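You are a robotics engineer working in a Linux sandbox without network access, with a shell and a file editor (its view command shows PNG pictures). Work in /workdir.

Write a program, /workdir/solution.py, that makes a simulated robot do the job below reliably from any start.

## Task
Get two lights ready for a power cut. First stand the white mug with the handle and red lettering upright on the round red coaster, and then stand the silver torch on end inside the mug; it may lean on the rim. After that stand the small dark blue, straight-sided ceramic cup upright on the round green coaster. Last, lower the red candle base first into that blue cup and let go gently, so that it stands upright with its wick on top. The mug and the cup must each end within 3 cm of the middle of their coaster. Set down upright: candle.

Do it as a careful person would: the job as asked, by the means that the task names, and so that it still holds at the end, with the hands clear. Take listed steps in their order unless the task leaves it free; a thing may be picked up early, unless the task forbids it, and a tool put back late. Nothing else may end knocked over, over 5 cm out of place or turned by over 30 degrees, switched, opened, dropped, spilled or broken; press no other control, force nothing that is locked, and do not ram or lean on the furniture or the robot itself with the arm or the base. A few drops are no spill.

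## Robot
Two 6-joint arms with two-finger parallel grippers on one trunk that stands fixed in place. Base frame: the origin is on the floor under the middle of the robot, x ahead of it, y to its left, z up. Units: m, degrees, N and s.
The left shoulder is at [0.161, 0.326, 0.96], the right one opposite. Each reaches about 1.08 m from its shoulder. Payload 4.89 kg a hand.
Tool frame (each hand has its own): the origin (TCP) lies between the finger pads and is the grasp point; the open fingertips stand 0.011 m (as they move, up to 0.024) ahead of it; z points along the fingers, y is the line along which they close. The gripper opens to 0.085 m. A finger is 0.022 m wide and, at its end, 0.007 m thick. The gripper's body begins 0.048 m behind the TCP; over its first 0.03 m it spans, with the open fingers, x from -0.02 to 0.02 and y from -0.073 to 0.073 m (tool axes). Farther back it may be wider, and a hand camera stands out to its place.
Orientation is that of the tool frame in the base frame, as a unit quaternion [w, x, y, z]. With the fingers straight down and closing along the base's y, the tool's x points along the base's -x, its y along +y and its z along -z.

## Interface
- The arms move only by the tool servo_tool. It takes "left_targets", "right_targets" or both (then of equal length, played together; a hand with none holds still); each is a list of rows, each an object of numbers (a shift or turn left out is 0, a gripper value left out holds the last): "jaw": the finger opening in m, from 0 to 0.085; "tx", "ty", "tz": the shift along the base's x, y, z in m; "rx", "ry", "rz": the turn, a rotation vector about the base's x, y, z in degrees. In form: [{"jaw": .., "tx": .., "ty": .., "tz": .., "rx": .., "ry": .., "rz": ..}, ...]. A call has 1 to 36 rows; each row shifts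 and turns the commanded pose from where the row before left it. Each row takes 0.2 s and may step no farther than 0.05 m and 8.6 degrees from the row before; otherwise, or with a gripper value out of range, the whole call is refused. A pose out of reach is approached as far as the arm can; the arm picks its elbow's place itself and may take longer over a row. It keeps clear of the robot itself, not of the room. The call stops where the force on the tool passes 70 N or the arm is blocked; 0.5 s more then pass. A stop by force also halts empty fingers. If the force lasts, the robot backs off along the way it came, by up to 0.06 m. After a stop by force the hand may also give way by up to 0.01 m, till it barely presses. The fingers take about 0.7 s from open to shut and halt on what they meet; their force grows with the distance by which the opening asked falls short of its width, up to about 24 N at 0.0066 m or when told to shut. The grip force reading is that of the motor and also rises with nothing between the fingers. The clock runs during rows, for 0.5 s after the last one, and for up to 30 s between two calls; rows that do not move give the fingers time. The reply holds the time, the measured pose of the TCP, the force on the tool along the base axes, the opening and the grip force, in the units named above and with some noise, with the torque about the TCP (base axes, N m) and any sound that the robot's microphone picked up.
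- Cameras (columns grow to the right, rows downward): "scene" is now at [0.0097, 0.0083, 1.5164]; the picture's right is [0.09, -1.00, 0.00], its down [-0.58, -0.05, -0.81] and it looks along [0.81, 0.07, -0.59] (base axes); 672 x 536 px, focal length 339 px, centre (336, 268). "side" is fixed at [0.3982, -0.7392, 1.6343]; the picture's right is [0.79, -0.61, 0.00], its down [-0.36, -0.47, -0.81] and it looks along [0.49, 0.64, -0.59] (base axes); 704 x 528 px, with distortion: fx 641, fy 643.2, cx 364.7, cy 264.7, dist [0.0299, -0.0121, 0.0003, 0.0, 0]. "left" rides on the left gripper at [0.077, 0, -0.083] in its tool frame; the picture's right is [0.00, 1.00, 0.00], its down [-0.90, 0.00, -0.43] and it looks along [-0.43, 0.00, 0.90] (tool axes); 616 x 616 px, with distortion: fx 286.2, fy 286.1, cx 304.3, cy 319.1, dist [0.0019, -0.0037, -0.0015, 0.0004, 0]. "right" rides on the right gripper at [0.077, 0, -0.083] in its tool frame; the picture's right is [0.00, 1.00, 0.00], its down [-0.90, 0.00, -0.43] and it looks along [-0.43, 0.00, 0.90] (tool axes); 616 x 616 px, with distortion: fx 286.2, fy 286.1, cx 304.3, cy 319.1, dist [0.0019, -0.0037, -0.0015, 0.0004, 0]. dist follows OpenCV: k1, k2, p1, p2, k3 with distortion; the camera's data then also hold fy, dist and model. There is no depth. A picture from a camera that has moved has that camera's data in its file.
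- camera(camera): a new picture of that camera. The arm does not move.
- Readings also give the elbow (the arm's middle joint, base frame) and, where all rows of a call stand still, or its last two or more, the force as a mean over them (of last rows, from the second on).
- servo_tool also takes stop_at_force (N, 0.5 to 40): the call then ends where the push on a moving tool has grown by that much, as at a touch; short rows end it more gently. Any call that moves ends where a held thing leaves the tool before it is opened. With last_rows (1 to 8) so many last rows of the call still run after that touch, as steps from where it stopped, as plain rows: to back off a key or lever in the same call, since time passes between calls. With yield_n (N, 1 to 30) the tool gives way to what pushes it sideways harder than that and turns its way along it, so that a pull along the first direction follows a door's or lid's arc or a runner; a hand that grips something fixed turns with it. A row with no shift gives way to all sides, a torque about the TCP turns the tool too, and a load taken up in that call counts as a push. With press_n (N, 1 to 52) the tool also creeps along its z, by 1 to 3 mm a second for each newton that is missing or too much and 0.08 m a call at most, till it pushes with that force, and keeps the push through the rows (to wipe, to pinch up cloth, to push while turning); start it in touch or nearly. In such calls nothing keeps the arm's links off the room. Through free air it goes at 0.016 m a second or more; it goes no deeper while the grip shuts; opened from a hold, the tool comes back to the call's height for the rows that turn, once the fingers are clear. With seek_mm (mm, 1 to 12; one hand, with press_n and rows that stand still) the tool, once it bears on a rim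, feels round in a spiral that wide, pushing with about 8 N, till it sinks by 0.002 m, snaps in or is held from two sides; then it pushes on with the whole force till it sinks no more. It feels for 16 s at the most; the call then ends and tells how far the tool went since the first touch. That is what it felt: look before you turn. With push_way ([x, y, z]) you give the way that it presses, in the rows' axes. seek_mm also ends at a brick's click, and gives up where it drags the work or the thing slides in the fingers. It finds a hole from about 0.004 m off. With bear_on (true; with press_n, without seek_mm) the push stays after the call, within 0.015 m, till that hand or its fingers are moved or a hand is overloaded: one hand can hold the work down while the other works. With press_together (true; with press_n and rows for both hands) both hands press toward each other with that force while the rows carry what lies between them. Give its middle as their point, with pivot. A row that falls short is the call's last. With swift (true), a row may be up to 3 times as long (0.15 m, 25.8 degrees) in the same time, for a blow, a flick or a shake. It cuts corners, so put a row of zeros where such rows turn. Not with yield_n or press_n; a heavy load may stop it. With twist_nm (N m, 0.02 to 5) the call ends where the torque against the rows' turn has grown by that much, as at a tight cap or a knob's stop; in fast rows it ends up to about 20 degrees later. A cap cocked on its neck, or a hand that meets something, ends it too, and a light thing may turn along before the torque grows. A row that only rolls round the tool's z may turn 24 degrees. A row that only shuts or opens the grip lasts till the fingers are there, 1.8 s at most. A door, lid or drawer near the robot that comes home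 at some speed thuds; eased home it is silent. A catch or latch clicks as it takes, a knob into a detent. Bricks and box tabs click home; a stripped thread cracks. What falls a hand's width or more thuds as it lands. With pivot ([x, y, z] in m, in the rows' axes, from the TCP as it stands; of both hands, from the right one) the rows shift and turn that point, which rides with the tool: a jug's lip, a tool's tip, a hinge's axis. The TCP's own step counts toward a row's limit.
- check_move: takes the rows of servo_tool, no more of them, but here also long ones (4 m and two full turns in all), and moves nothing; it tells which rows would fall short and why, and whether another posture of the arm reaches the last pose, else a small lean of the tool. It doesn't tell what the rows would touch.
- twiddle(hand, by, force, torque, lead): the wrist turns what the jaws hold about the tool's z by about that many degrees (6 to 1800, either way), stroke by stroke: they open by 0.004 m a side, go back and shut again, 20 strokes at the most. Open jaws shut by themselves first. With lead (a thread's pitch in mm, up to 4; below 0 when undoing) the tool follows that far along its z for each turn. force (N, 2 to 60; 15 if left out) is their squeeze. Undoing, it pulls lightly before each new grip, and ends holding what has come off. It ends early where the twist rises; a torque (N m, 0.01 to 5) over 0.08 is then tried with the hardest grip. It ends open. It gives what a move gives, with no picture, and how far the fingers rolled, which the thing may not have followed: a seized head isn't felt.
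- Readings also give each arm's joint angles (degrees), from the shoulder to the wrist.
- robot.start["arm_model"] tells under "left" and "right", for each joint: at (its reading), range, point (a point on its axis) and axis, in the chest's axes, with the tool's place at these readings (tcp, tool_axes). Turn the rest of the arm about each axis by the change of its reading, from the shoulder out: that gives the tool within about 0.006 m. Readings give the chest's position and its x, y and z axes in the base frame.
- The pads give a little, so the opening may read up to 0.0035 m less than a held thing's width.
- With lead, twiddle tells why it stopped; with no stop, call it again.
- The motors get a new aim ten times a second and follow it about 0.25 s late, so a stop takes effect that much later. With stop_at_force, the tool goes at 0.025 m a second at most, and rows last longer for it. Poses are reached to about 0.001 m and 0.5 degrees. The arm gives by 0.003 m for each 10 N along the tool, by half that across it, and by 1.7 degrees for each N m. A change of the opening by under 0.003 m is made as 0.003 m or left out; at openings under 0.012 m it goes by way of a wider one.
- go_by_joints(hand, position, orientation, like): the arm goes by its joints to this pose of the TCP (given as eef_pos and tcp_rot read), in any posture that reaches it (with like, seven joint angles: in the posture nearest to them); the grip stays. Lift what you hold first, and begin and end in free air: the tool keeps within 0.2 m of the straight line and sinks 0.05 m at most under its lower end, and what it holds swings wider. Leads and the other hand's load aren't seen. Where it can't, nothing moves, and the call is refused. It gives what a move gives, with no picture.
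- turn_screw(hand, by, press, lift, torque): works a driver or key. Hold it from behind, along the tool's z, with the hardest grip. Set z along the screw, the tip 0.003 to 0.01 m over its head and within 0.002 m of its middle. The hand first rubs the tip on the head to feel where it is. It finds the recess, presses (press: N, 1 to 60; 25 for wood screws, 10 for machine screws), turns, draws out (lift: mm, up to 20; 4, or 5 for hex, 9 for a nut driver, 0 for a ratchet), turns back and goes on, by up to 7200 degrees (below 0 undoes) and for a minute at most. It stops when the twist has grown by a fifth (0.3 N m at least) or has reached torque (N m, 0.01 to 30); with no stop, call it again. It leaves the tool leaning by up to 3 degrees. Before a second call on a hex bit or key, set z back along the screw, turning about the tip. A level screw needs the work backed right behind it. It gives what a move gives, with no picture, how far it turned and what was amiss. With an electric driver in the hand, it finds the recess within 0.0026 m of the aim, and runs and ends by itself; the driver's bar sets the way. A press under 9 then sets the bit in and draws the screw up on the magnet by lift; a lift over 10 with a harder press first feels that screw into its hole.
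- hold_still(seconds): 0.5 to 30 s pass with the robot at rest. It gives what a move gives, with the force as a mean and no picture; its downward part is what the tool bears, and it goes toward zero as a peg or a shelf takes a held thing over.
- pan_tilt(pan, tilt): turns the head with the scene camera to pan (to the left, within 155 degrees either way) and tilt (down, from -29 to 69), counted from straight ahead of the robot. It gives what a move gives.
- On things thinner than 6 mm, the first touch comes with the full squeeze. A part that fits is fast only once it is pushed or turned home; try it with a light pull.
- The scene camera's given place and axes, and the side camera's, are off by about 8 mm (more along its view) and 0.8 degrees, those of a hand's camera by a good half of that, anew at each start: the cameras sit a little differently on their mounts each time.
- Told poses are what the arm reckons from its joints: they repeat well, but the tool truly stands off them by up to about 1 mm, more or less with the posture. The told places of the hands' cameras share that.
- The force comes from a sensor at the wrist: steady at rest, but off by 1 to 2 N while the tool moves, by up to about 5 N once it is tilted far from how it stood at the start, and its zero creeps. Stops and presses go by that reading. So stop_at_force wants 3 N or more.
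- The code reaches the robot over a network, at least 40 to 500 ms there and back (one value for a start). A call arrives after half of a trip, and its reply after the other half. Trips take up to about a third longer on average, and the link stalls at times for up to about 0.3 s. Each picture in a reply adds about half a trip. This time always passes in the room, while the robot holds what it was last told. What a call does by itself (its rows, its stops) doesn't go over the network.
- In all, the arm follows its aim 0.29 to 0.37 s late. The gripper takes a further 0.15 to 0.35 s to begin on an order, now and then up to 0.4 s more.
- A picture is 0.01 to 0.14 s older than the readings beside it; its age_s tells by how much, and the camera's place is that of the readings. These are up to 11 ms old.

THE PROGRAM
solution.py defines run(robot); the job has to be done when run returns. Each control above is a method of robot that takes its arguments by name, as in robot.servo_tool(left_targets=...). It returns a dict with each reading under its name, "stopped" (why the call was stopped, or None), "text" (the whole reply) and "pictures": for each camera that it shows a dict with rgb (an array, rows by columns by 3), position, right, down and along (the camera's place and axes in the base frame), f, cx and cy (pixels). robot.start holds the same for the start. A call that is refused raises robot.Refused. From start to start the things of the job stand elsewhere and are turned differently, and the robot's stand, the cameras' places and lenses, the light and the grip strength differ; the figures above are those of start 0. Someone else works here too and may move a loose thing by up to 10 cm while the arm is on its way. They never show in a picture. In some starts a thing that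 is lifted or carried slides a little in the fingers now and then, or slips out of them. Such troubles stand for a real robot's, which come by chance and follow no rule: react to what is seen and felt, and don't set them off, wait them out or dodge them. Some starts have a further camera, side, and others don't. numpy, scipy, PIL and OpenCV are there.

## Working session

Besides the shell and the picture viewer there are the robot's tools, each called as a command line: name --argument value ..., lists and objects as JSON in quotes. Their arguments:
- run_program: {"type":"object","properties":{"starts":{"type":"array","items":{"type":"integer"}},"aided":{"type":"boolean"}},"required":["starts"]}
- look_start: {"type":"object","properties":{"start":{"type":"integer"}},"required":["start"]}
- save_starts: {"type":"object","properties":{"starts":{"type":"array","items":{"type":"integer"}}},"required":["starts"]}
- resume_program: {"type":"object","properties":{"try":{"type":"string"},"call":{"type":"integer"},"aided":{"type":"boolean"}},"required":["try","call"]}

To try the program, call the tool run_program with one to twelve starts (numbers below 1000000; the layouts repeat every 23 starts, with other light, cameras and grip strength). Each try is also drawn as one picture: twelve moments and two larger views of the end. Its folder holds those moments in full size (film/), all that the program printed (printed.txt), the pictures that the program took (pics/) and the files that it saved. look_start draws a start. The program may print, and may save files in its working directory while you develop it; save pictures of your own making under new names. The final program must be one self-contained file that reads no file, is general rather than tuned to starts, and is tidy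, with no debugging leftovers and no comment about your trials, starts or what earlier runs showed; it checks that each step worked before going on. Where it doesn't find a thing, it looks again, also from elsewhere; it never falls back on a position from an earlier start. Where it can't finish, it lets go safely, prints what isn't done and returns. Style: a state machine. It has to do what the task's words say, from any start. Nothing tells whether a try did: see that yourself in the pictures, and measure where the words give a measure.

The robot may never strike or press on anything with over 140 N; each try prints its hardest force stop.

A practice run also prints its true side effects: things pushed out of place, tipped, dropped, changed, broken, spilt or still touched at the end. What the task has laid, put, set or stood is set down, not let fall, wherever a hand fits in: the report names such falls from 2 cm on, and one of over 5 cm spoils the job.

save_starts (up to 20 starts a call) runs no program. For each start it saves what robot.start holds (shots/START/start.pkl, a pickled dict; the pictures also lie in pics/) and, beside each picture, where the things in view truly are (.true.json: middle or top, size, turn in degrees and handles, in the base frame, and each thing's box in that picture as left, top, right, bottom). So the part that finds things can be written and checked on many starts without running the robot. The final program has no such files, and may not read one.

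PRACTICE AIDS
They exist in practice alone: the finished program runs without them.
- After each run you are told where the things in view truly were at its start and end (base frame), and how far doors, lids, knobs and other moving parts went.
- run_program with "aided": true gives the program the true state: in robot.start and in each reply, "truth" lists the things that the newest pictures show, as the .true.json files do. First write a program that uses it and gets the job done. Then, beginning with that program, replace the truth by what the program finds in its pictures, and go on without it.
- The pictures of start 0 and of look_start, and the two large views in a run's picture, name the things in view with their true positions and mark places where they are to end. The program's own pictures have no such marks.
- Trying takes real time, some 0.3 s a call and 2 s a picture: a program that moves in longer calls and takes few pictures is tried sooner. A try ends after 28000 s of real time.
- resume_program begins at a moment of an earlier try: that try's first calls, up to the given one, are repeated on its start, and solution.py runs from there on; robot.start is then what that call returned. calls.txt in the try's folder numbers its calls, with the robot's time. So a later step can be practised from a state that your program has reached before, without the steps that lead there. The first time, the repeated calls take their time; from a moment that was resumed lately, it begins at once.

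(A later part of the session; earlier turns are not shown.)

```bash
cd /workdir && cat parts/p5_job.py
```

```text
# ---------------------------------------------------------------- the job

VIEW_TARGETS = np.array([(0.22, -0.64, 0), (0.22, -0.17, 0.05), (0.1, -0.7, 0), (0.42, -0.7, 0), (0.15, -0.35, 0)])
TRIES = 8


class Trouble(Exception):
    """The job cannot go on."""


def stands_in(thing, support):
    """Whether a thing stands on its coaster, or in the mug or the cup, as its step asks."""
    off = thing.low_end - seat(support)
    if thing.shape is TORCH:
        return norm(off[:2]) < 0.03 and abs(off[2]) < 0.02 and abs(thing.axis[2]) > np.cos(35 * DEG)
    return norm(off[:2]) < 0.021 and abs(off[2]) < 0.009 and thing.lean < 12 * DEG


def alike(a, b, shift, turn):
    return norm(origin(a) - origin(b)) < shift and norm(turn_between(a, b)) < turn


class Job:
    """The state machine. Each state is a method that returns the next one, or None at the end:

    survey > choose > approach > close_in > grasp > lift > carry > lower > let_go > retreat > choose ...

    choose goes by way of search while a thing is missing or unseen since its release, and ends with inspect.
    A mug that stands too deep under the spout is first drawn forward: grasp > drag > let_go.
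    A thing that has moved leads to retreat, a miss or a loss to let_go, and Trouble to give_up.
    """

    def __init__(self, robot):
        self.rig = Rig(robot)
        self.eyes = Eyes(self.rig)
        self.things = self.eyes.things
        self.active = self.step = self.plan = self.load = None  # load: a held thing's pose in the tool frame
        self.place = None  # the support that a held thing is brought to
        self.stand_off = self.searches = self.aims = self.misses = 0
        self.views, self.failed_picks, self.sweep = [], [], None
        self.tries = dict.fromkeys(SHAPES, 0)
        self.inspected = False

    def run(self):
        state = self.survey
        while state:
            try:
                state = state()
            except Exception as reason:
                print(f"Cannot go on: {reason}.")
                state = None if state == self.give_up else self.give_up
        for shape, support in self.open_steps():
            print(f"Not done: standing the {shape.name} {'on' if support in COASTERS else 'in'} the {support.name}.")

    # ---- what is known

    def open_steps(self):
        return [(shape, support) for shape, support in STEPS
                if not ({shape, support} <= set(self.things) and stands_in(self.things[shape], self.things[support]))]

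    def holding(self):
        low, high = self.plan.grip.widths
        return self.load is not None and low < self.rig.jaw(self.plan.arm) < high

    def carried(self):
        return Thing(self.plan.thing.shape, self.rig.pose(self.plan.arm) @ self.load)

    def check_load(self):
        """Whether the hand still holds the thing; if so, see how it sits in the fingers."""
        if self.holding():
            shape = self.plan.thing.shape
            self.things[shape] = self.carried()
            self.eyes.look(self.plan.arm, watched=self.plan.support.shape, held=shape)
            self.load = np.linalg.inv(self.rig.pose(self.plan.arm)) @ self.things[shape].pose
        return self.holding()

    def in_place(self):
        support = self.things.get(self.place.shape)
        return self.place.shape is SPOT or support and stands_in(self.carried(), support)

    def ways_to_put(self):
        """Places and tool poses for the held thing: its own place, unless that is in doubt, then free spots."""
        plan, planner, goal = self.plan, self.planner(), self.plan.support.shape
        places = planner.free_spots() if self.aims <= 20 else []
        if self.misses < 3 and self.aims <= 12 and (goal is SPOT or goal in set(self.things) - self.eyes.unsure):
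            places.insert(0, self.things.get(goal, plan.support))
        for place in places:
            leans = np.array([0, -10, 10]) * DEG if place.shape is MUG else (0,)
            costs, puts = planner.puts(plan.arm, plan.grip, self.load, place, leans)
            costs += norm(turn_between(plan.put, puts))
            yield from ((place, puts[i]) for i in np.argsort(costs)[:3] if np.isfinite(costs[i]))

    def planner(self):
        return Planner(self.eyes.kitchen, self.things, self.plan.thing.shape)

    def space(self, arm):
        """Where an arm can go now. While a thing is missing, it could be anywhere on the worktop."""
        held = None if self.load is None else self.plan.thing.shape
        solids = self.eyes.kitchen.solids() + self.rig.solids(self.rig.other(arm))
        solids += [solid for shape, thing in self.things.items() if shape is not held for solid in thing.solids()]
        if not held and any(shape not in self.things for shape, _ in STEPS):
            solids.append(self.eyes.kitchen.box((*FREE_TOP, (0, 0.14))))
        return Space(arm, solids, self.rig.jaw(arm), held and place_balls(self.load, held.balls()))

    # ---- moves through free air

    def travel(self, arm, goal):
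        """Take an empty hand round the obstacles to a pose; False if there is no way or the arm was stopped."""
        way = self.space(arm).route(self.rig.pose(arm), goal)
        return way is not None and all(self.rig.move(arm, pose, FREE) for pose in way)

    def take_turn(self, arm):
        """Give this arm the room: park the other one as far from the work as it can be."""
        if arm is not self.active:
            self.active, idle = arm, self.rig.other(arm)
            toward, reach, height = grid(-idle.side * np.arange(30, 121, 15) * DEG, (0.38, 0.48), (0.25, 0.35))
            poses = tool_pose(idle.base + level(toward) * reach[:, None] + UP * height[:, None], toward, 0.0)
            work = apply(self.eyes.kitchen.frame, VIEW_TARGETS).mean(0)
            cost = self.space(idle).cost(poses) - np.minimum(norm(origin(poses) - work), 0.9)
            any(self.travel(idle, poses[i]) for i in np.argsort(cost)[:4] if np.isfinite(cost[i]))

    def look_at(self, target):
        """Take a wide look at a place with either hand, from a side that has not been tried lately."""
        kitchen = self.eyes.kitchen
        toward, tilt, reach = grid(heading(kitchen.inward) + np.arange(-60, 61, 15) * DEG,
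                                   np.array([10, 22, 34]) * DEG, (0.32, 0.38, 0.44))
        poses = tool_pose(np.zeros(3), toward, tilt)
        sight = poses[:, :3, :3] @ SIGHT_LINE * reach[:, None]
        poses = shifted(poses, target - sight - poses[:, :3, :3] @ CAMERA)
        beam = np.stack([np.c_[target - share * sight, np.full(len(sight), 0.02)] for share in (0.3, 0.5, 0.7)], 1)
        cost = (0.3 * (1 - level(toward) @ kitchen.inward) + 2 * np.abs(reach - 0.4) + np.abs(tilt - 22 * DEG)
                + np.maximum(0, 1 - gaps_to(kitchen.solids(), beam).min(-1) / 0.04))
        for earlier in self.views[-6:]:
            cost += np.maximum(0, 1 - norm(origin(poses) - earlier) / 0.15)
        solids = kitchen.solids() + [kitchen.box((*FREE_TOP, (0, 0.17)))]
        options = [(total + 0.3 * (arm is not self.active) + 0.2 * norm(origin(pose) - arm.base), arm, pose)
                   for arm in self.rig.arms for total, pose in zip(cost + Space(arm, solids, OPEN).cost(poses), poses)
                   if np.isfinite(total)]
        for _, arm, pose in sorted(options, key=lambda option: option[0])[:6]:
            self.take_turn(arm)
            if self.travel(arm, pose):
                self.rig.set_jaw(arm, OPEN)
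                self.views.append(origin(pose))
                return self.eyes.look(arm, wide=True)

    # ---- states

    def survey(self):
        """Find the furniture, then look over the worktop and under the spout."""
        if not self.eyes.find_kitchen():
            raise Trouble("the worktop is not in sight")
        self.sweep = itertools.cycle(apply(self.eyes.kitchen.frame, VIEW_TARGETS))
        for target in itertools.islice(self.sweep, 2):
            self.look_at(target)
        return self.choose

    def choose(self):
        """Take up the first step that does not hold."""
        missing = [shape for shape in SHAPES if shape not in self.things]
        if missing and self.searches < 2 * len(VIEW_TARGETS) or self.eyes.unsure and self.searches < 4:
            return self.search
        self.eyes.unsure.clear()
        if not self.open_steps():
            return None if self.inspected else self.inspect
        shape, support = self.step = self.open_steps()[0]
        self.tries[shape] += 1
        self.inspected = False
        if shape in missing or support in missing:
            raise Trouble(f"the {(shape if shape in missing else support).name} is not to be found")
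        if self.tries[shape] > TRIES:
            raise Trouble(f"the {shape.name} would not go to its place")
        return self.approach

    def search(self):
        """Look where a thing was let go or last seen, and in turn at one part of the worktop after another."""
        lost = [thing for shape, thing in self.eyes.lost.items() if shape not in self.things]
        unsure = [thing for shape, thing in self.things.items() if shape in self.eyes.unsure]
        hints = unsure * (self.searches < 4) + lost * (self.searches % 2 == 0 and self.searches < 8)
        self.searches += 1
        self.look_at(hints[0].middle if hints else next(self.sweep))
        return self.choose

    def approach(self):
        """Plan the step, shunning grasps that have failed, and bring the hand before the thing."""
        shape, support = self.step
        self.searches = 0
        plans = Planner(self.eyes.kitchen, self.things, shape).plans(self.rig.arms, self.things[support])
        plans.sort(key=lambda plan: plan.cost + 0.6 * sum(alike(plan.pick, failed, 0.015, 12 * DEG)
                                                          for failed in self.failed_picks))
        for plan in plans[:6]:
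            self.take_turn(plan.arm)
            self.rig.set_jaw(plan.arm, plan.grip.approach_jaw)
            if self.travel(plan.arm, backed(plan.pick, STANDOFF)):
                self.plan, self.stand_off = plan, STANDOFF
                return self.close_in
        self.look_at(self.things[shape].middle)
        return self.choose

    def close_in(self):
        """Look, correct the aim and go a stage nearer.

        The last look is with the fingers round the thing, except at the handle, where they hide too much of the mug.
        """
        plan, shape = self.plan, self.plan.thing.shape
        self.eyes.unsure.add(shape)
        self.eyes.look(plan.arm, watched=shape)
        thing = self.things[shape]
        pick = plan.pick_for(thing)
        steady = shape not in self.eyes.unsure and alike(pick, plan.pick, 0.02 if self.stand_off else 0.007, 15 * DEG)
        if steady and self.open_steps()[:1] == [self.step]:
            if not self.stand_off:
                return self.grasp
            way = line_between(backed(pick, self.stand_off), pick)
            if self.planner().pick_space(plan.arm, plan.grip, plan.drag).gaps_along(way).min() > 0:
                self.plan, self.stand_off = replace(plan, thing=thing, pick=pick), self.stand_off - STANDOFF / 2
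                if all(self.rig.move(plan.arm, to, CLOSE, guard=5) for to in (way[0], backed(pick, self.stand_off))):
                    return self.grasp if plan.drag and not self.stand_off else self.close_in
        self.failed_picks.append(plan.pick)
        return self.retreat

    def grasp(self):
        plan = self.plan
        self.rig.set_jaw(plan.arm, 0)
        self.load = plan.grip.load(self.rig.pose(plan.arm), self.things[plan.thing.shape])
        if not self.holding():
            self.failed_picks.append(plan.pick)
            return self.let_go
        return self.drag if plan.drag else self.lift

    def drag(self):
        """Draw the mug over the tray, barely off it."""
        arm, start = self.plan.arm, self.rig.pose(self.plan.arm)
        shift = (self.plan.support.foot - self.carried().foot) * (1, 1, 0)
        if all(self.rig.move(arm, shifted(start, by + 0.002 * UP), CLOSE, guard=10) for by in (0, shift)):
            self.rig.move(arm, shifted(start, shift), CREEP, guard=5)
        return self.let_go

    def lift(self):
        arm = self.plan.arm
        all(self.rig.move(arm, pose, CLOSE, guard=12) for pose in self.planner().way_out(self.rig.pose(arm)))
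        self.aims = self.misses = 0
        return self.carry

    def carry(self):
        """See how the thing sits in the fingers and where its place is, and bring it over that place."""
        self.aims += 1
        if not self.check_load():
            return self.let_go
        arm, pose = self.plan.arm, self.rig.pose(self.plan.arm)
        for place, put in self.ways_to_put():
            self.place, self.plan = place, replace(self.plan, put=put)
            hover = shifted(put, hover_height(place) * UP)
            if alike(hover @ self.load, pose @ self.load, 0.004, 7 * DEG):
                return self.lower
            level_already = (hover @ self.load)[:3, 2] @ self.carried().axis > np.cos(20 * DEG)
            way = self.space(arm).route(pose, hover, keep_level=level_already)
            if way is not None:
                all(self.rig.move(arm, corner, CARRYING) for corner in way)
                return self.carry
        raise Trouble(f"there is no place for the {self.plan.thing.shape.name}")

    def lower(self):
        """Go down until the thing touches. If it does not stand in its place then, lift it and aim afresh."""
        arm, put = self.plan.arm, self.plan.put
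        touched = not (self.rig.move(arm, shifted(put, 0.008 * UP), CLOSE, guard=5)
                       and self.rig.move(arm, shifted(put, -0.012 * UP), CREEP, guard=4))
        if touched and self.in_place():
            return self.let_go
        self.eyes.unsure.add(self.plan.thing.shape)
        if not self.check_load() or touched and self.in_place():
            return self.let_go
        self.misses += 1
        self.eyes.doubts[self.place.shape] = 0.02
        self.rig.move(arm, shifted(put, (hover_height(self.place) + 0.02) * UP), CLOSE, guard=12)
        return self.carry

    def let_go(self):
        """Open a little at first, so that the thing settles between the fingers."""
        arm = self.plan.arm
        self.eyes.release(self.carried(), dropped=not self.holding())
        if self.holding():
            self.rig.set_jaw(arm, self.rig.jaw(arm) + 0.008)
        self.rig.set_jaw(arm, self.plan.grip.approach_jaw)
        self.load = None
        return self.retreat

    def retreat(self):
        """Draw the hand back along the fingers, and look at what it has left."""
        arm = self.plan.arm
        pose, space = self.rig.pose(arm), Space(arm, self.eyes.kitchen.solids(("worktop",)), self.rig.jaw(arm))
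        for distance in (STANDOFF - self.stand_off) * np.array([1, 0.7, 0.4]):
            if distance and space.gaps_along(line_between(pose, backed(pose, distance)))[-1].min() > 0:
                self.rig.move(arm, backed(pose, distance), CLOSE, guard=8)
                self.eyes.look(arm, watched=self.plan.thing.shape)
                break
        return self.choose

    def inspect(self):
        """Look over the finished work once more, with the hand well clear of it."""
        self.inspected, self.searches = True, 0
        self.look_at(np.mean([self.things[shape].middle for shape, _ in STEPS], 0))
        return self.choose

    def give_up(self):
        """Put down whatever is held, where it is, and draw the hand back."""
        if self.load is not None:
            self.rig.move(self.plan.arm, shifted(self.rig.pose(self.plan.arm), -0.25 * UP), CLOSE / 2, guard=4)
            self.let_go()
            self.retreat()


def run(robot):
    Job(robot).run()
```

```bash
cd /workdir && cat parts/p4c_things.py
```

```text
# ---------------------------------------------------------------- seeing the things

FACE = Shape("coloured face of a coaster", "", (0.006, 0.0061), (0.04, 0.04))
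# The shares of its own colour inside an outline at which a shape counts as absent and as present.
FILLED = {MUG: (0.2, 0.65), TORCH: (-0.1, 0.5), CUP: (-1, 0.3), CANDLE: (0.2, 0.85),
          RED_COASTER: (-0.2, 0.5), GREEN_COASTER: (-0.2, 0.5)}
# Freedoms for a fit, as rows of shift and turn: of a thing at rest, and of one in the fingers (in the tool frame).
STANDS = np.eye(6)[:2] * 0.005
LIES = np.eye(6)[[0, 1, 5]] * [[0.005], [0.005], [0.06]]
LEANS = np.eye(6)[[0, 1, 3, 4]] * [[0.003], [0.003], [0.04], [0.04]]
SNUG = np.diag([0.0012, 0.003, 0.0012, 0.006, 0.006, 0.006])
SLID = np.diag([0.004, 0.003, 0.004, 0.006, 0.004, 0.006])
SWUNG = np.diag([0.004, 0.002, 0.004, 0.02, 0.06, 0.02])
FAINT, FAIR, CLEAR, PLAIN = 0.42, 0.58, 0.68, 0.8  # how clearly an outline shows
SIGHT = 0.62  # how far a hand's camera is trusted
MOVE = 0.14  # how far round its place a thing is sought that may have been moved
# Marks across the torch, in mm from its tail, and how strong they are: cap, knurling, switch, neck, grooves, bezel.
TORCH_MARKS = ((-1, 3, 1.2), (3, 19, 0.6), (19, 21, 1.8), (21, 77, 1.1), (79, 83, 1.4), (97, 100, 1.4), (121, 125, 1),
               (125, 131, 0.4), (131, 149, 2.1), (149, 161, 0.7), (161, 165, 1.9))


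def outline(shape, eyes, count):
    """The silhouette of a shape seen from each eye (both in its own frame), as lines that have it on their left."""
    heights = np.linspace(shape.heights[0], shape.height, count + 1)
    radii, share, above = shape.radius_at(heights), np.linspace(0, 1, count + 3)[1:-1], eyes[:, 2:] - heights
    limb = np.arccos(np.clip((radii + np.gradient(radii, heights) * above) / norm(eyes[:, None, :2]), -1, 1))
    foot_from = 2 * np.pi * (above[:, :1] < 0) - limb[:, :1]
    top_to = 2 * np.pi * (above[:, -1:] > 0) - limb[:, -1:]
    angle = np.hstack([limb, limb[:, -1:] + share * (top_to - limb[:, -1:]),
                       -limb[:, ::-1], foot_from + share * (limb[:, :1] - foot_from)])
    height = np.r_[heights, 0 * share + heights[-1], heights[::-1], 0 * share + heights[0]]
    points = level(angle + heading(eyes)[:, None]) * shape.radius_at(height)[:, None] + UP * height[:, None]
    return np.stack([points, np.roll(points, -1, 1)], 2)


def hides_itself(shape, eyes, points):
    """Whether the sight line to each point passes through one of the shape's own cross sections."""
    hidden, sight = False, eyes[:, None] - points
    for height, radius in zip(shape.heights, shape.radii):
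        share = (height - points[..., 2:]) / (sight[..., 2:] + 1e-9)
        hidden |= (share[..., 0] > 1e-4) & (norm((points + share * sight)[..., :2]) < radius - 0.002)
    return hidden


def staves(thing):
    """Blocks that make up a thing's body: the wall of a hollow one, or all of a solid one."""
    shape = thing.shape
    height, angle = grid(np.arange(5), np.arange(16))
    higher, onward, inner = CUBE.T > 0
    height, angle = (height[:, None] + higher) * shape.height / 5, (angle[:, None] + onward) * np.pi / 8
    radius = shape.radius_at(height) - inner * (shape.wall or shape.radius_at(height))
    return list(apply(thing.pose, level(angle) * radius[..., None] + UP * height[..., None]))


def blocks_of(thing):
    if thing.shape in COASTERS:
        return []
    return staves(thing) + list(apply(thing.pose, HANDLE[:, None] + 0.007 * CUBE)) * (thing.shape is MUG)


def judge(view, shape, poses, reach, count=10, inside_too=True):
    """For each pose, how clearly the shape shows where it is in sight, and what share of its edges is."""
    eyes = ((origin(view.pose) - origin(poses))[:, None] @ poses[:, :3, :3])[:, 0]
    form = FACE if shape in COASTERS else shape
    lines = outline(form, eyes, count)
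    inner, outer, length, seen = view.flanks(place_lines(poses, lines), reach)
    length = length * ~hides_itself(form, eyes, lines.mean(2)) + 1e-9
    clear = 1.5 * view.edge(inner, outer)
    if shape not in (MUG, TORCH):
        step = view.at(view.tints[shape.colour], inner) - view.at(view.tints[shape.colour], outer)
        clear = np.maximum(1.15 * view.has(shape.colour, inner) * step / (np.abs(step) + 0.5),
                           0.6 * clear * (1 - view.has(shape.colour, outer)))
    if shape.wall or shape is CANDLE:
        rim = level(np.linspace(0, 2 * np.pi, 2 * count + 5)) * (shape.radius - shape.wall) + UP * shape.height
        rim = place_lines(poses, np.stack([rim[:-1], rim[1:]], 1))
        inner, outer, rim_length, rim_seen = view.flanks(rim, min(reach, 0.002))
        from_above = np.clip(4 * (eyes[:, 2:] - shape.height) / norm(eyes)[:, None] - 0.5, 0, 1)
        clear, length = np.c_[clear, 1.5 * view.edge(inner, outer)], np.c_[length, rim_length * from_above]
        seen = np.c_[seen, rim_seen]
    weight = seen * length / length.sum(-1, keepdims=True)
    clear = (weight * clear).sum(-1) / (weight.sum(-1) + 1e-6)
    return clear * (filling(view, shape, poses, lines[:, :, 0]) if inside_too else 1), weight.sum(-1)


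def filling(view, shape, poses, rim):
    """How well what lies inside an outline suits the shape, from 0 to 1. A coaster has a white middle."""
    core = UP * np.clip(rim[..., 2:], shape.height / 4, shape.height * 3 / 4)
    spread = np.resize((0.1, 0.7, 0.4), rim.shape[1]) * (0.15 if shape in COASTERS else 0.5 if shape is TORCH else 1)
    pixels, depth = view.project(apply(poses, core + spread[:, None] * (rim - core)))
    has, seen = view.has(shape.colour.replace("red", "plain red"), pixels), view.shows(pixels, depth)
    share = (((1 - has if shape in COASTERS else has) * seen).sum(-1) + 0.5) / (seen.sum(-1) + 1)
    return np.interp(share, FILLED[shape], (0, 1))


def evidence(clear, in_sight):
    return (clear - UNSEEN) * in_sight


@dataclass
class Sighting:
    thing: Thing
    clear: float
    in_sight: float
    distance: float

    @property
    def evidence(self):
        return evidence(self.clear, self.in_sight)

    @property
    def doubt(self):
        """About how far the place may be off."""
        return (0.001 + 0.025 * self.distance ** 2) / max(self.in_sight, 0.1) ** 2


def fit(view, thing, freedoms, frame=None):
    """Move a thing onto the picture, within freedoms given in a frame (else in base axes, about where it rests)."""
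    frame = make_pose(thing.middle if thing.lies else thing.low_end, X, UP) if frame is None else frame
    local = np.linalg.inv(frame) @ thing.pose

    def score(changes, reach):
        return evidence(*judge(view, thing.shape, frame @ changes @ local, reach, inside_too=False))

    pose = frame @ refine(score, freedoms, np.geomspace(0.006, 0.0012, 8), 40 * len(freedoms)) @ local
    return Sighting(Thing(thing.shape, pose), *np.ravel(judge(view, thing.shape, pose[None], 0.002)),
                    norm(thing.middle - origin(view.pose)))


def seek(view, shape, poses, freedoms, frame=None):
    """Sightings from the few most promising of many poses."""
    core = np.linspace(0.2, 0.8, 4)[:, None] * (UP * shape.height + (shape in COASTERS) * 0.045 * X)
    pixels, depth = view.project(apply(poses, core))
    seen = view.shows(pixels, depth)
    poses = poses[((view.has(shape.colour, pixels) - 0.3) * seen).sum(-1) * (depth.min(-1) > shape.radius + 0.02) > 0]
    scores = [evidence(*judge(view, shape, poses[i:i + 4000], 0.007, 4)) for i in range(0, len(poses), 4000)]
    poses, found = poses[np.argsort(-np.concatenate([[], *scores]))[:300]], []
    while len(poses) and len(found) < 3:
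        best = poses[evidence(*judge(view, shape, poses, 0.006)).argmax()]
        found.append(fit(view, Thing(shape, best), freedoms, frame))
        poses = poses[norm(origin(poses) - origin(best)) + 0.05 * norm(poses[:, :3, 2] - best[:3, 2]) > 0.025]
    return found


def standing(shape, places, axis=UP):
    """Poses of a shape with its lower end at these places."""
    return make_pose(places - axis * shape.height * (axis[..., 2:] < 0), unit(np.cross(Y, axis)), axis)


def lying(shape, places, headings):
    """Poses of a shape on its side with its middle over these places."""
    low, high = shape.radius_at(shape.height * np.array([0.1, 0.76]))
    axis = unit(level(headings) + UP * (high - low) / (0.66 * shape.height))
    middle = places + UP * (low + 0.6 * (high - low))
    return make_pose(middle - axis * shape.height / 2, level(headings + np.pi / 2), axis)


def slips(spacing, swings):
    """Changes, in the tool frame, by which a thing can slide and swing between the pads."""
    slides = np.arange(-0.04, 0.041, spacing)
    return twisted(np.stack(grid(slides, slides, swings), -1) @ np.eye(6)[[0, 2, 4]])


def marking(view, poses, reach):
    """How well the marks across the near side of a torch that runs up the picture match each pose, at most 1."""
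    millimetres = np.arange(-4, 169, 2.0)
    wanted = sum(strength * ((low < millimetres) & (millimetres < high)) for low, high, strength in TORCH_MARKS)
    heights, facing = 0.001 * millimetres[:, None, None], heading(apply(np.linalg.inv(poses), origin(view.pose)[None]))
    points = level(facing + np.linspace(-0.7, 0.7, 5))[:, None] * TORCH.radius_at(heights) + UP * heights
    pixels, depth = view.project(apply(poses[:, None], points))
    found, seen = np.log(view.at(view.ribbing, pixels).mean(-1)), view.shows(pixels[:, :, 2], depth[:, :, 2])
    profiles = gaussian_filter1d(np.broadcast_arrays(found, wanted), reach / 0.003)
    profiles = seen * (profiles - (dot(profiles, seen) / (seen.sum(-1) + 1e-6))[..., None])
    return dot(*unit(profiles)) * seen.mean(-1) ** 0.2


def fit_marks(view, torch, tool):
    """A torch that is held side-on to the camera, moved onto the picture. Its shiny sides alone would not do."""
    held = np.linalg.inv(tool) @ torch.pose

    def score(changes, reach):
        poses = tool @ changes @ held
        doubt = 0.5 * norm(origin(changes)) + np.minimum(0.5 * norm(turn_between(np.eye(4), changes)), 0.06)
        return marking(view, poses, reach) + 0.6 * judge(view, TORCH, poses, reach, inside_too=False)[0] - doubt

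    def settled(trials):
        trial, reaches = trials[marking(view, tool @ trials @ held, 0.004).argmax()], np.geomspace(0.003, 0.0015, 6)
        return refine(lambda changes, reach: score(changes @ trial, reach), SWUNG / 2, reaches, 96) @ trial

    fits = np.array([settled(np.eye(4)[None])] + [settled(slips(0.004, swing * DEG)) for swing in range(-42, 43, 6)])
    scores = score(fits, 0.0015)
    return Thing(TORCH, tool @ fits[scores.argmax()] @ held) if scores.max() > 0.9 else torch


def turn_to_handle(view, mug, before):
    """The mug, turned about its axis so that its handle lies where the picture, or else its earlier pose, has it."""
    turns = np.arange(-180, 180, 4) * DEG
    poses = spun(mug.pose, turns + (0 if before is None else heading(before.pose[:3, 0] @ mug.pose[:3, :3])))
    bar = place_lines(poses, pieces(np.stack([HANDLE[:-1], HANDLE[1:]], 1), 3))
    aside = 0.0065 * unit(np.cross(bar[:, :, 1:] - bar[:, :, :1], bar - origin(view.pose)))
    view = view.behind(staves(mug))
    left, right, _, seen = view.flanks(np.concatenate([bar + aside, bar - aside], 1), 0.0025)
    white = np.tile(view.has(MUG.colour, view.project(bar.mean(2))[0]), 2)
    scores = np.where(seen, 1.5 * view.edge(left, right) * white, UNSEEN).mean(-1)
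    if before is not None:
        scores -= 0.2 * np.minimum(np.abs(turns), 1)
    return Thing(MUG, poses[scores.argmax()])


def reversed_ends(thing):
    return Thing(thing.shape, thing.pose @ make_pose(UP * thing.shape.height, X, -UP))


def way_to_wick(view, candle):
    """A vector toward the end that shows the thin dark line of a wick, or away from an end face that shows none."""
    offsets = np.stack(grid(*[np.linspace(-0.003, 0.003, 13)] * 2, (-0.002, 0, 0.002)), -1)
    wicks = pieces([(UP * (CANDLE.height + 0.002), UP * (CANDLE.height + 0.009))], 5) + offsets[:, None, None]
    view, way = view.behind(staves(candle)), np.zeros(3)
    for end in (candle, reversed_ends(candle)):
        left, right, _, seen = view.flanks(apply(end.pose, wicks), 0.0022)
        left, right, middle = (view.at(view.tone[..., 0], pixels) for pixels in (left, right, (left + right) / 2))
        facing = unit(origin(view.pose) - reversed_ends(end).foot) @ end.axis
        expected = seen.mean() * np.interp(facing, (0, 0.25), (0.05, 0.1))
        way += end.axis * ((seen * (np.minimum(left, right) - middle)).mean(-1).max() - expected)
    return way


class Eyes:
    """What the robot knows of the kitchen and the things, kept up to date from its pictures.

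    A thing is unsure while it waits for a picture to confirm it, and lost once a wide look has missed it as well.
    """

    def __init__(self, rig):
        self.rig, self.kitchen = rig, None
        self.things, self.lost, self.released, self.unsure = {}, {}, {}, set()
        self.doubts, self.mounts, self.room_views = {}, {}, []
        self.wick = np.zeros(3)  # the sum of what pictures tell of the way in which a lying candle points

    def view(self, picture, arm=None):
        """A picture made ready; one of an open hand also serves to learn how its camera sits."""
        if arm and (arm not in self.mounts or self.rig.jaw(arm) > OPEN - 0.001 and len(self.room_views) < 8):
            mount = camera_correction(View(picture), self.rig.pose(arm))
            self.mounts[arm] = max(mount, self.mounts.get(arm, mount), key=lambda mount: mount[0])
        return View(picture, self.mounts[arm][1] if arm else np.eye(4), robot_blocks(self.rig))

    def picture(self, camera):
        return self.rig.robot.camera(camera=camera)["pictures"][camera]

    def find_kitchen(self):
        """Look for the furniture with all cameras; the head turns on until it is found."""
        self.room_views = [self.view(self.picture(arm.name), arm) for arm in self.rig.arms]
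        for pan in (None, 0, 40, -40, 75, -75):
            if pan is not None:
                self.rig.robot.pan_tilt(pan=pan, tilt=40)
            self.room_views.append(self.view(self.picture("scene")))
            score, frame = locate_kitchen(self.room_views)
            if score > 0.65:
                self.kitchen = Kitchen(frame)
                return True
        return False

    def look(self, arm, watched=None, held=None, wide=False):
        """Take a picture with a hand. A watched thing is sought if it is not in its place; a wide look watches all."""
        view = self.view(self.picture(arm.name), arm)
        if wide and len(self.room_views) < 8:
            self.room_views.append(view)
            frames = self.kitchen.frame @ twisted(np.outer((0, -0.02, 0.02), np.eye(6)[1]))
            self.kitchen = Kitchen(settle_kitchen(self.room_views, frames, 0.009))
        for shape in sorted(SHAPES, key=lambda shape: shape is not held):
            others = [block for other in self.things.values() if other.shape is not shape for block in blocks_of(other)]
            open_view = view.behind(others)
            if shape is held:
                self.follow_held(open_view, self.things[shape], self.rig.pose(arm))
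            elif shape in self.things:
                self.follow(open_view, self.things[shape], wide or shape is watched, wide)
            if wide and shape not in self.things:
                self.find(open_view, shape, origin(view.pose), SIGHT)
        if wide and CANDLE in self.things and self.things[CANDLE].lies and norm(self.wick) < 0.1:
            self.unsure.add(CANDLE)

    def lose(self, shape):
        self.lost[shape] = self.things.pop(shape)
        self.unsure.discard(shape)

    def release(self, thing, dropped):
        """A thing that leaves the hand has to be seen again; one that was dropped could be anywhere."""
        self.things[thing.shape] = self.released[thing.shape] = self.at_rest(thing)[0]
        self.doubts[thing.shape] = 0.006
        self.unsure.add(thing.shape)
        self.wick = 0.1 * thing.axis * (thing.shape is CANDLE and not dropped)
        if dropped:
            self.lose(thing.shape)

    def note(self, view, thing, turn=True):
        if turn and thing.shape is MUG:
            thing = turn_to_handle(view, thing, self.things.get(MUG))
        if turn and thing.shape is CANDLE and thing.lies:
            self.wick += way_to_wick(view, thing)
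            thing = thing if self.wick @ thing.axis >= 0 else reversed_ends(thing)
        self.things[thing.shape] = thing

    def follow_held(self, view, thing, tool):
        """A held thing is taken to sit as it did, unless the picture plainly shows it slid or swung between the pads.

        It swings readily only if it is pinched by its wall or has met something. A torch seen end-on shows no swing.
        """
        if thing.shape is TORCH and norm(np.cross(origin(view.pose) - thing.foot, thing.axis)) > 0.06:
            return self.note(view, fit_marks(view, thing, tool))
        loose = thing.shape.wall or thing.shape is CANDLE and CANDLE in self.unsure
        best = fit(view, thing, SNUG * np.repeat((1, 3 if loose else 1), 3), tool)
        if best.in_sight < 0.5:
            return
        ways = [(SLID, 0, 0.1), (SWUNG, np.arange(-48, 49, 6) * DEG, 0.08 if loose else 0.25)]
        for freedoms, swings, margin in ways[:1 if thing.shape is TORCH else 2]:
            poses = tool @ slips(0.008, swings) @ np.linalg.inv(tool) @ best.thing.pose
            others = seek(view, thing.shape, poses, freedoms, tool) + [fit(view, best.thing, freedoms, tool)]
            other = max(others, key=lambda sighting: sighting.evidence)
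            if other.clear > FAIR and other.evidence > best.evidence + margin:
                best = other
        if best.clear > FAINT:
            self.note(view, best.thing, turn=False)

    def follow(self, view, thing, watched, wide):
        """Correct the pose of a thing that should be in sight, or grow unsure of it if it is not there."""
        (thing, freedoms), shape = self.at_rest(thing), thing.shape
        in_sight = judge(view, shape, thing.pose[None], 0.004)[1][0]
        covered = shape in COASTERS and any(norm(other.low_end - thing.foot) < 0.022 and other.shape is not shape
                                            for other in {**self.lost, **self.things}.values())
        if covered and watched:
            self.find(view, shape, thing.middle, MOVE, PLAIN)
        if covered or in_sight < 0.25 or norm(thing.middle - origin(view.pose)) > SIGHT:
            return
        best, was_unsure = fit(view, thing, freedoms), shape in self.unsure
        if freedoms is LEANS and was_unsure:
            best = max([best] + seek(view, shape, self.in_mug(np.sign(thing.axis[2])), LEANS), key=lambda s: s.evidence)
        least = max(best.clear + 0.1, PLAIN if freedoms is LEANS else CLEAR)
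        radius = SIGHT if wide and was_unsure else MOVE
        if watched and best.clear < PLAIN and self.find(view, shape, thing.middle, radius, least):
            return
        if best.clear > (FAINT if freedoms is LEANS else FAIR):
            old, new = self.doubts[shape] + 0.001, best.doubt
            moved = best.clear > CLEAR and norm(best.thing.middle - thing.middle) > 3 * np.hypot(old, new)
            share = 1 if moved else old ** 2 / (old ** 2 + new ** 2)
            self.note(view, Thing(shape, between(thing.pose, best.thing.pose, share)), watched and share > 0.3)
            self.doubts[shape] = new if moved else min(self.doubts[shape], new)
            self.unsure -= {shape} if best.in_sight > 0.35 else set()
        elif best.clear < FAINT + 0.1 * (wide and was_unsure) and in_sight > 0.55:
            self.unsure.add(shape)
            if wide and was_unsure:
                self.lose(shape)

    def find(self, view, shape, around, radius, least=CLEAR):
        """Look for a shape all round a place. Only a thing that has been in the hand may have fallen anyhow."""
        spots, last = self.kitchen.spots(0.011), self.released.get(shape)
        spots = spots[norm(spots - around) < radius]
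        anyhow = last and shape not in self.things
        lies = shape is TORCH or shape in self.things and self.things[shape].lies
        sightings = []
        if anyhow or not lies:
            for axis in (UP, -UP)[:1 + (shape is TORCH)]:
                sightings += seek(view, shape, standing(shape, self.borne(shape, spots), axis), STANDS)
        if anyhow or lies:
            index, headings = grid(np.arange(len(spots)), HEADINGS)
            sightings += seek(view, shape, lying(shape, spots[index], headings), LIES)
        for sighting in sightings:
            sighting.clear *= 1 if sighting.thing.lies == lies else 0.88
        if anyhow and shape is TORCH and MUG in self.things and norm(self.things[MUG].foot - last.low_end) < 0.15:
            sightings += seek(view, shape, self.in_mug((1, -1)), LEANS)
        sightings = [sighting for sighting in sightings if sighting.clear > least and sighting.in_sight > 0.45]
        if sightings:
            best = max(sightings, key=lambda sighting: sighting.evidence)
            self.note(view, best.thing)
            self.doubts[shape] = best.doubt
            (self.unsure.discard if best.clear > PLAIN and best.in_sight > 0.6 else self.unsure.add)(shape)
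        return bool(sightings)

    def borne(self, shape, places):
        """The places, set to the height of what would bear the shape there."""
        heights = self.kitchen.top_at(places)
        for other in self.things.values():
            room = other.shape.radius - other.shape.wall if other.shape.wall else 1 * (other.shape in COASTERS)
            if shape not in COASTERS and shape.radius < room and not other.lies:
                over = norm((places - other.foot)[..., :2]) < other.shape.radius
                heights = np.where(over, np.maximum(heights, seat(other)[2]), heights)
        return places * (1, 1, 0) + UP * heights[..., None]

    def at_rest(self, thing):
        """A thing put exactly as it can rest, and the freedoms that it has there."""
        shape = thing.shape
        if thing.lies:
            pose, freedoms = lying(shape, self.borne(shape, thing.middle), heading(thing.axis)), LIES
        elif shape is TORCH and MUG in self.things and norm(thing.low_end - self.things[MUG].foot) < MUG.radius:
            off = (thing.low_end - self.things[MUG].foot) * (1, 1, 0)
            place = seat(self.things[MUG]) + unit(off) * min(norm(off), 0.02)
            pose, freedoms = standing(shape, place, thing.axis), LEANS
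        else:
            pose, freedoms = standing(shape, self.borne(shape, thing.low_end), UP * np.sign(thing.axis[2])), STANDS
        return Thing(shape, spun(pose, heading(thing.pose[:3, 0] @ pose[:3, :3]))), freedoms

    def in_mug(self, ends):
        """Poses in which the torch can stand or lean in the mug, head up (1) or down (-1)."""
        low, high = np.arange(-0.016, 0.017, 0.016), np.arange(-0.02, 0.021, 0.005)
        low_x, low_y, high_x, high_y, end = grid(low, low, high, high, ends)
        axes = unit(np.c_[high_x - low_x, high_y - low_y, 0 * end + MUG.height - MUG.floor]) * end[:, None]
        return standing(TORCH, seat(self.things[MUG]) + np.c_[low_x, low_y, 0 * end], axes)
```

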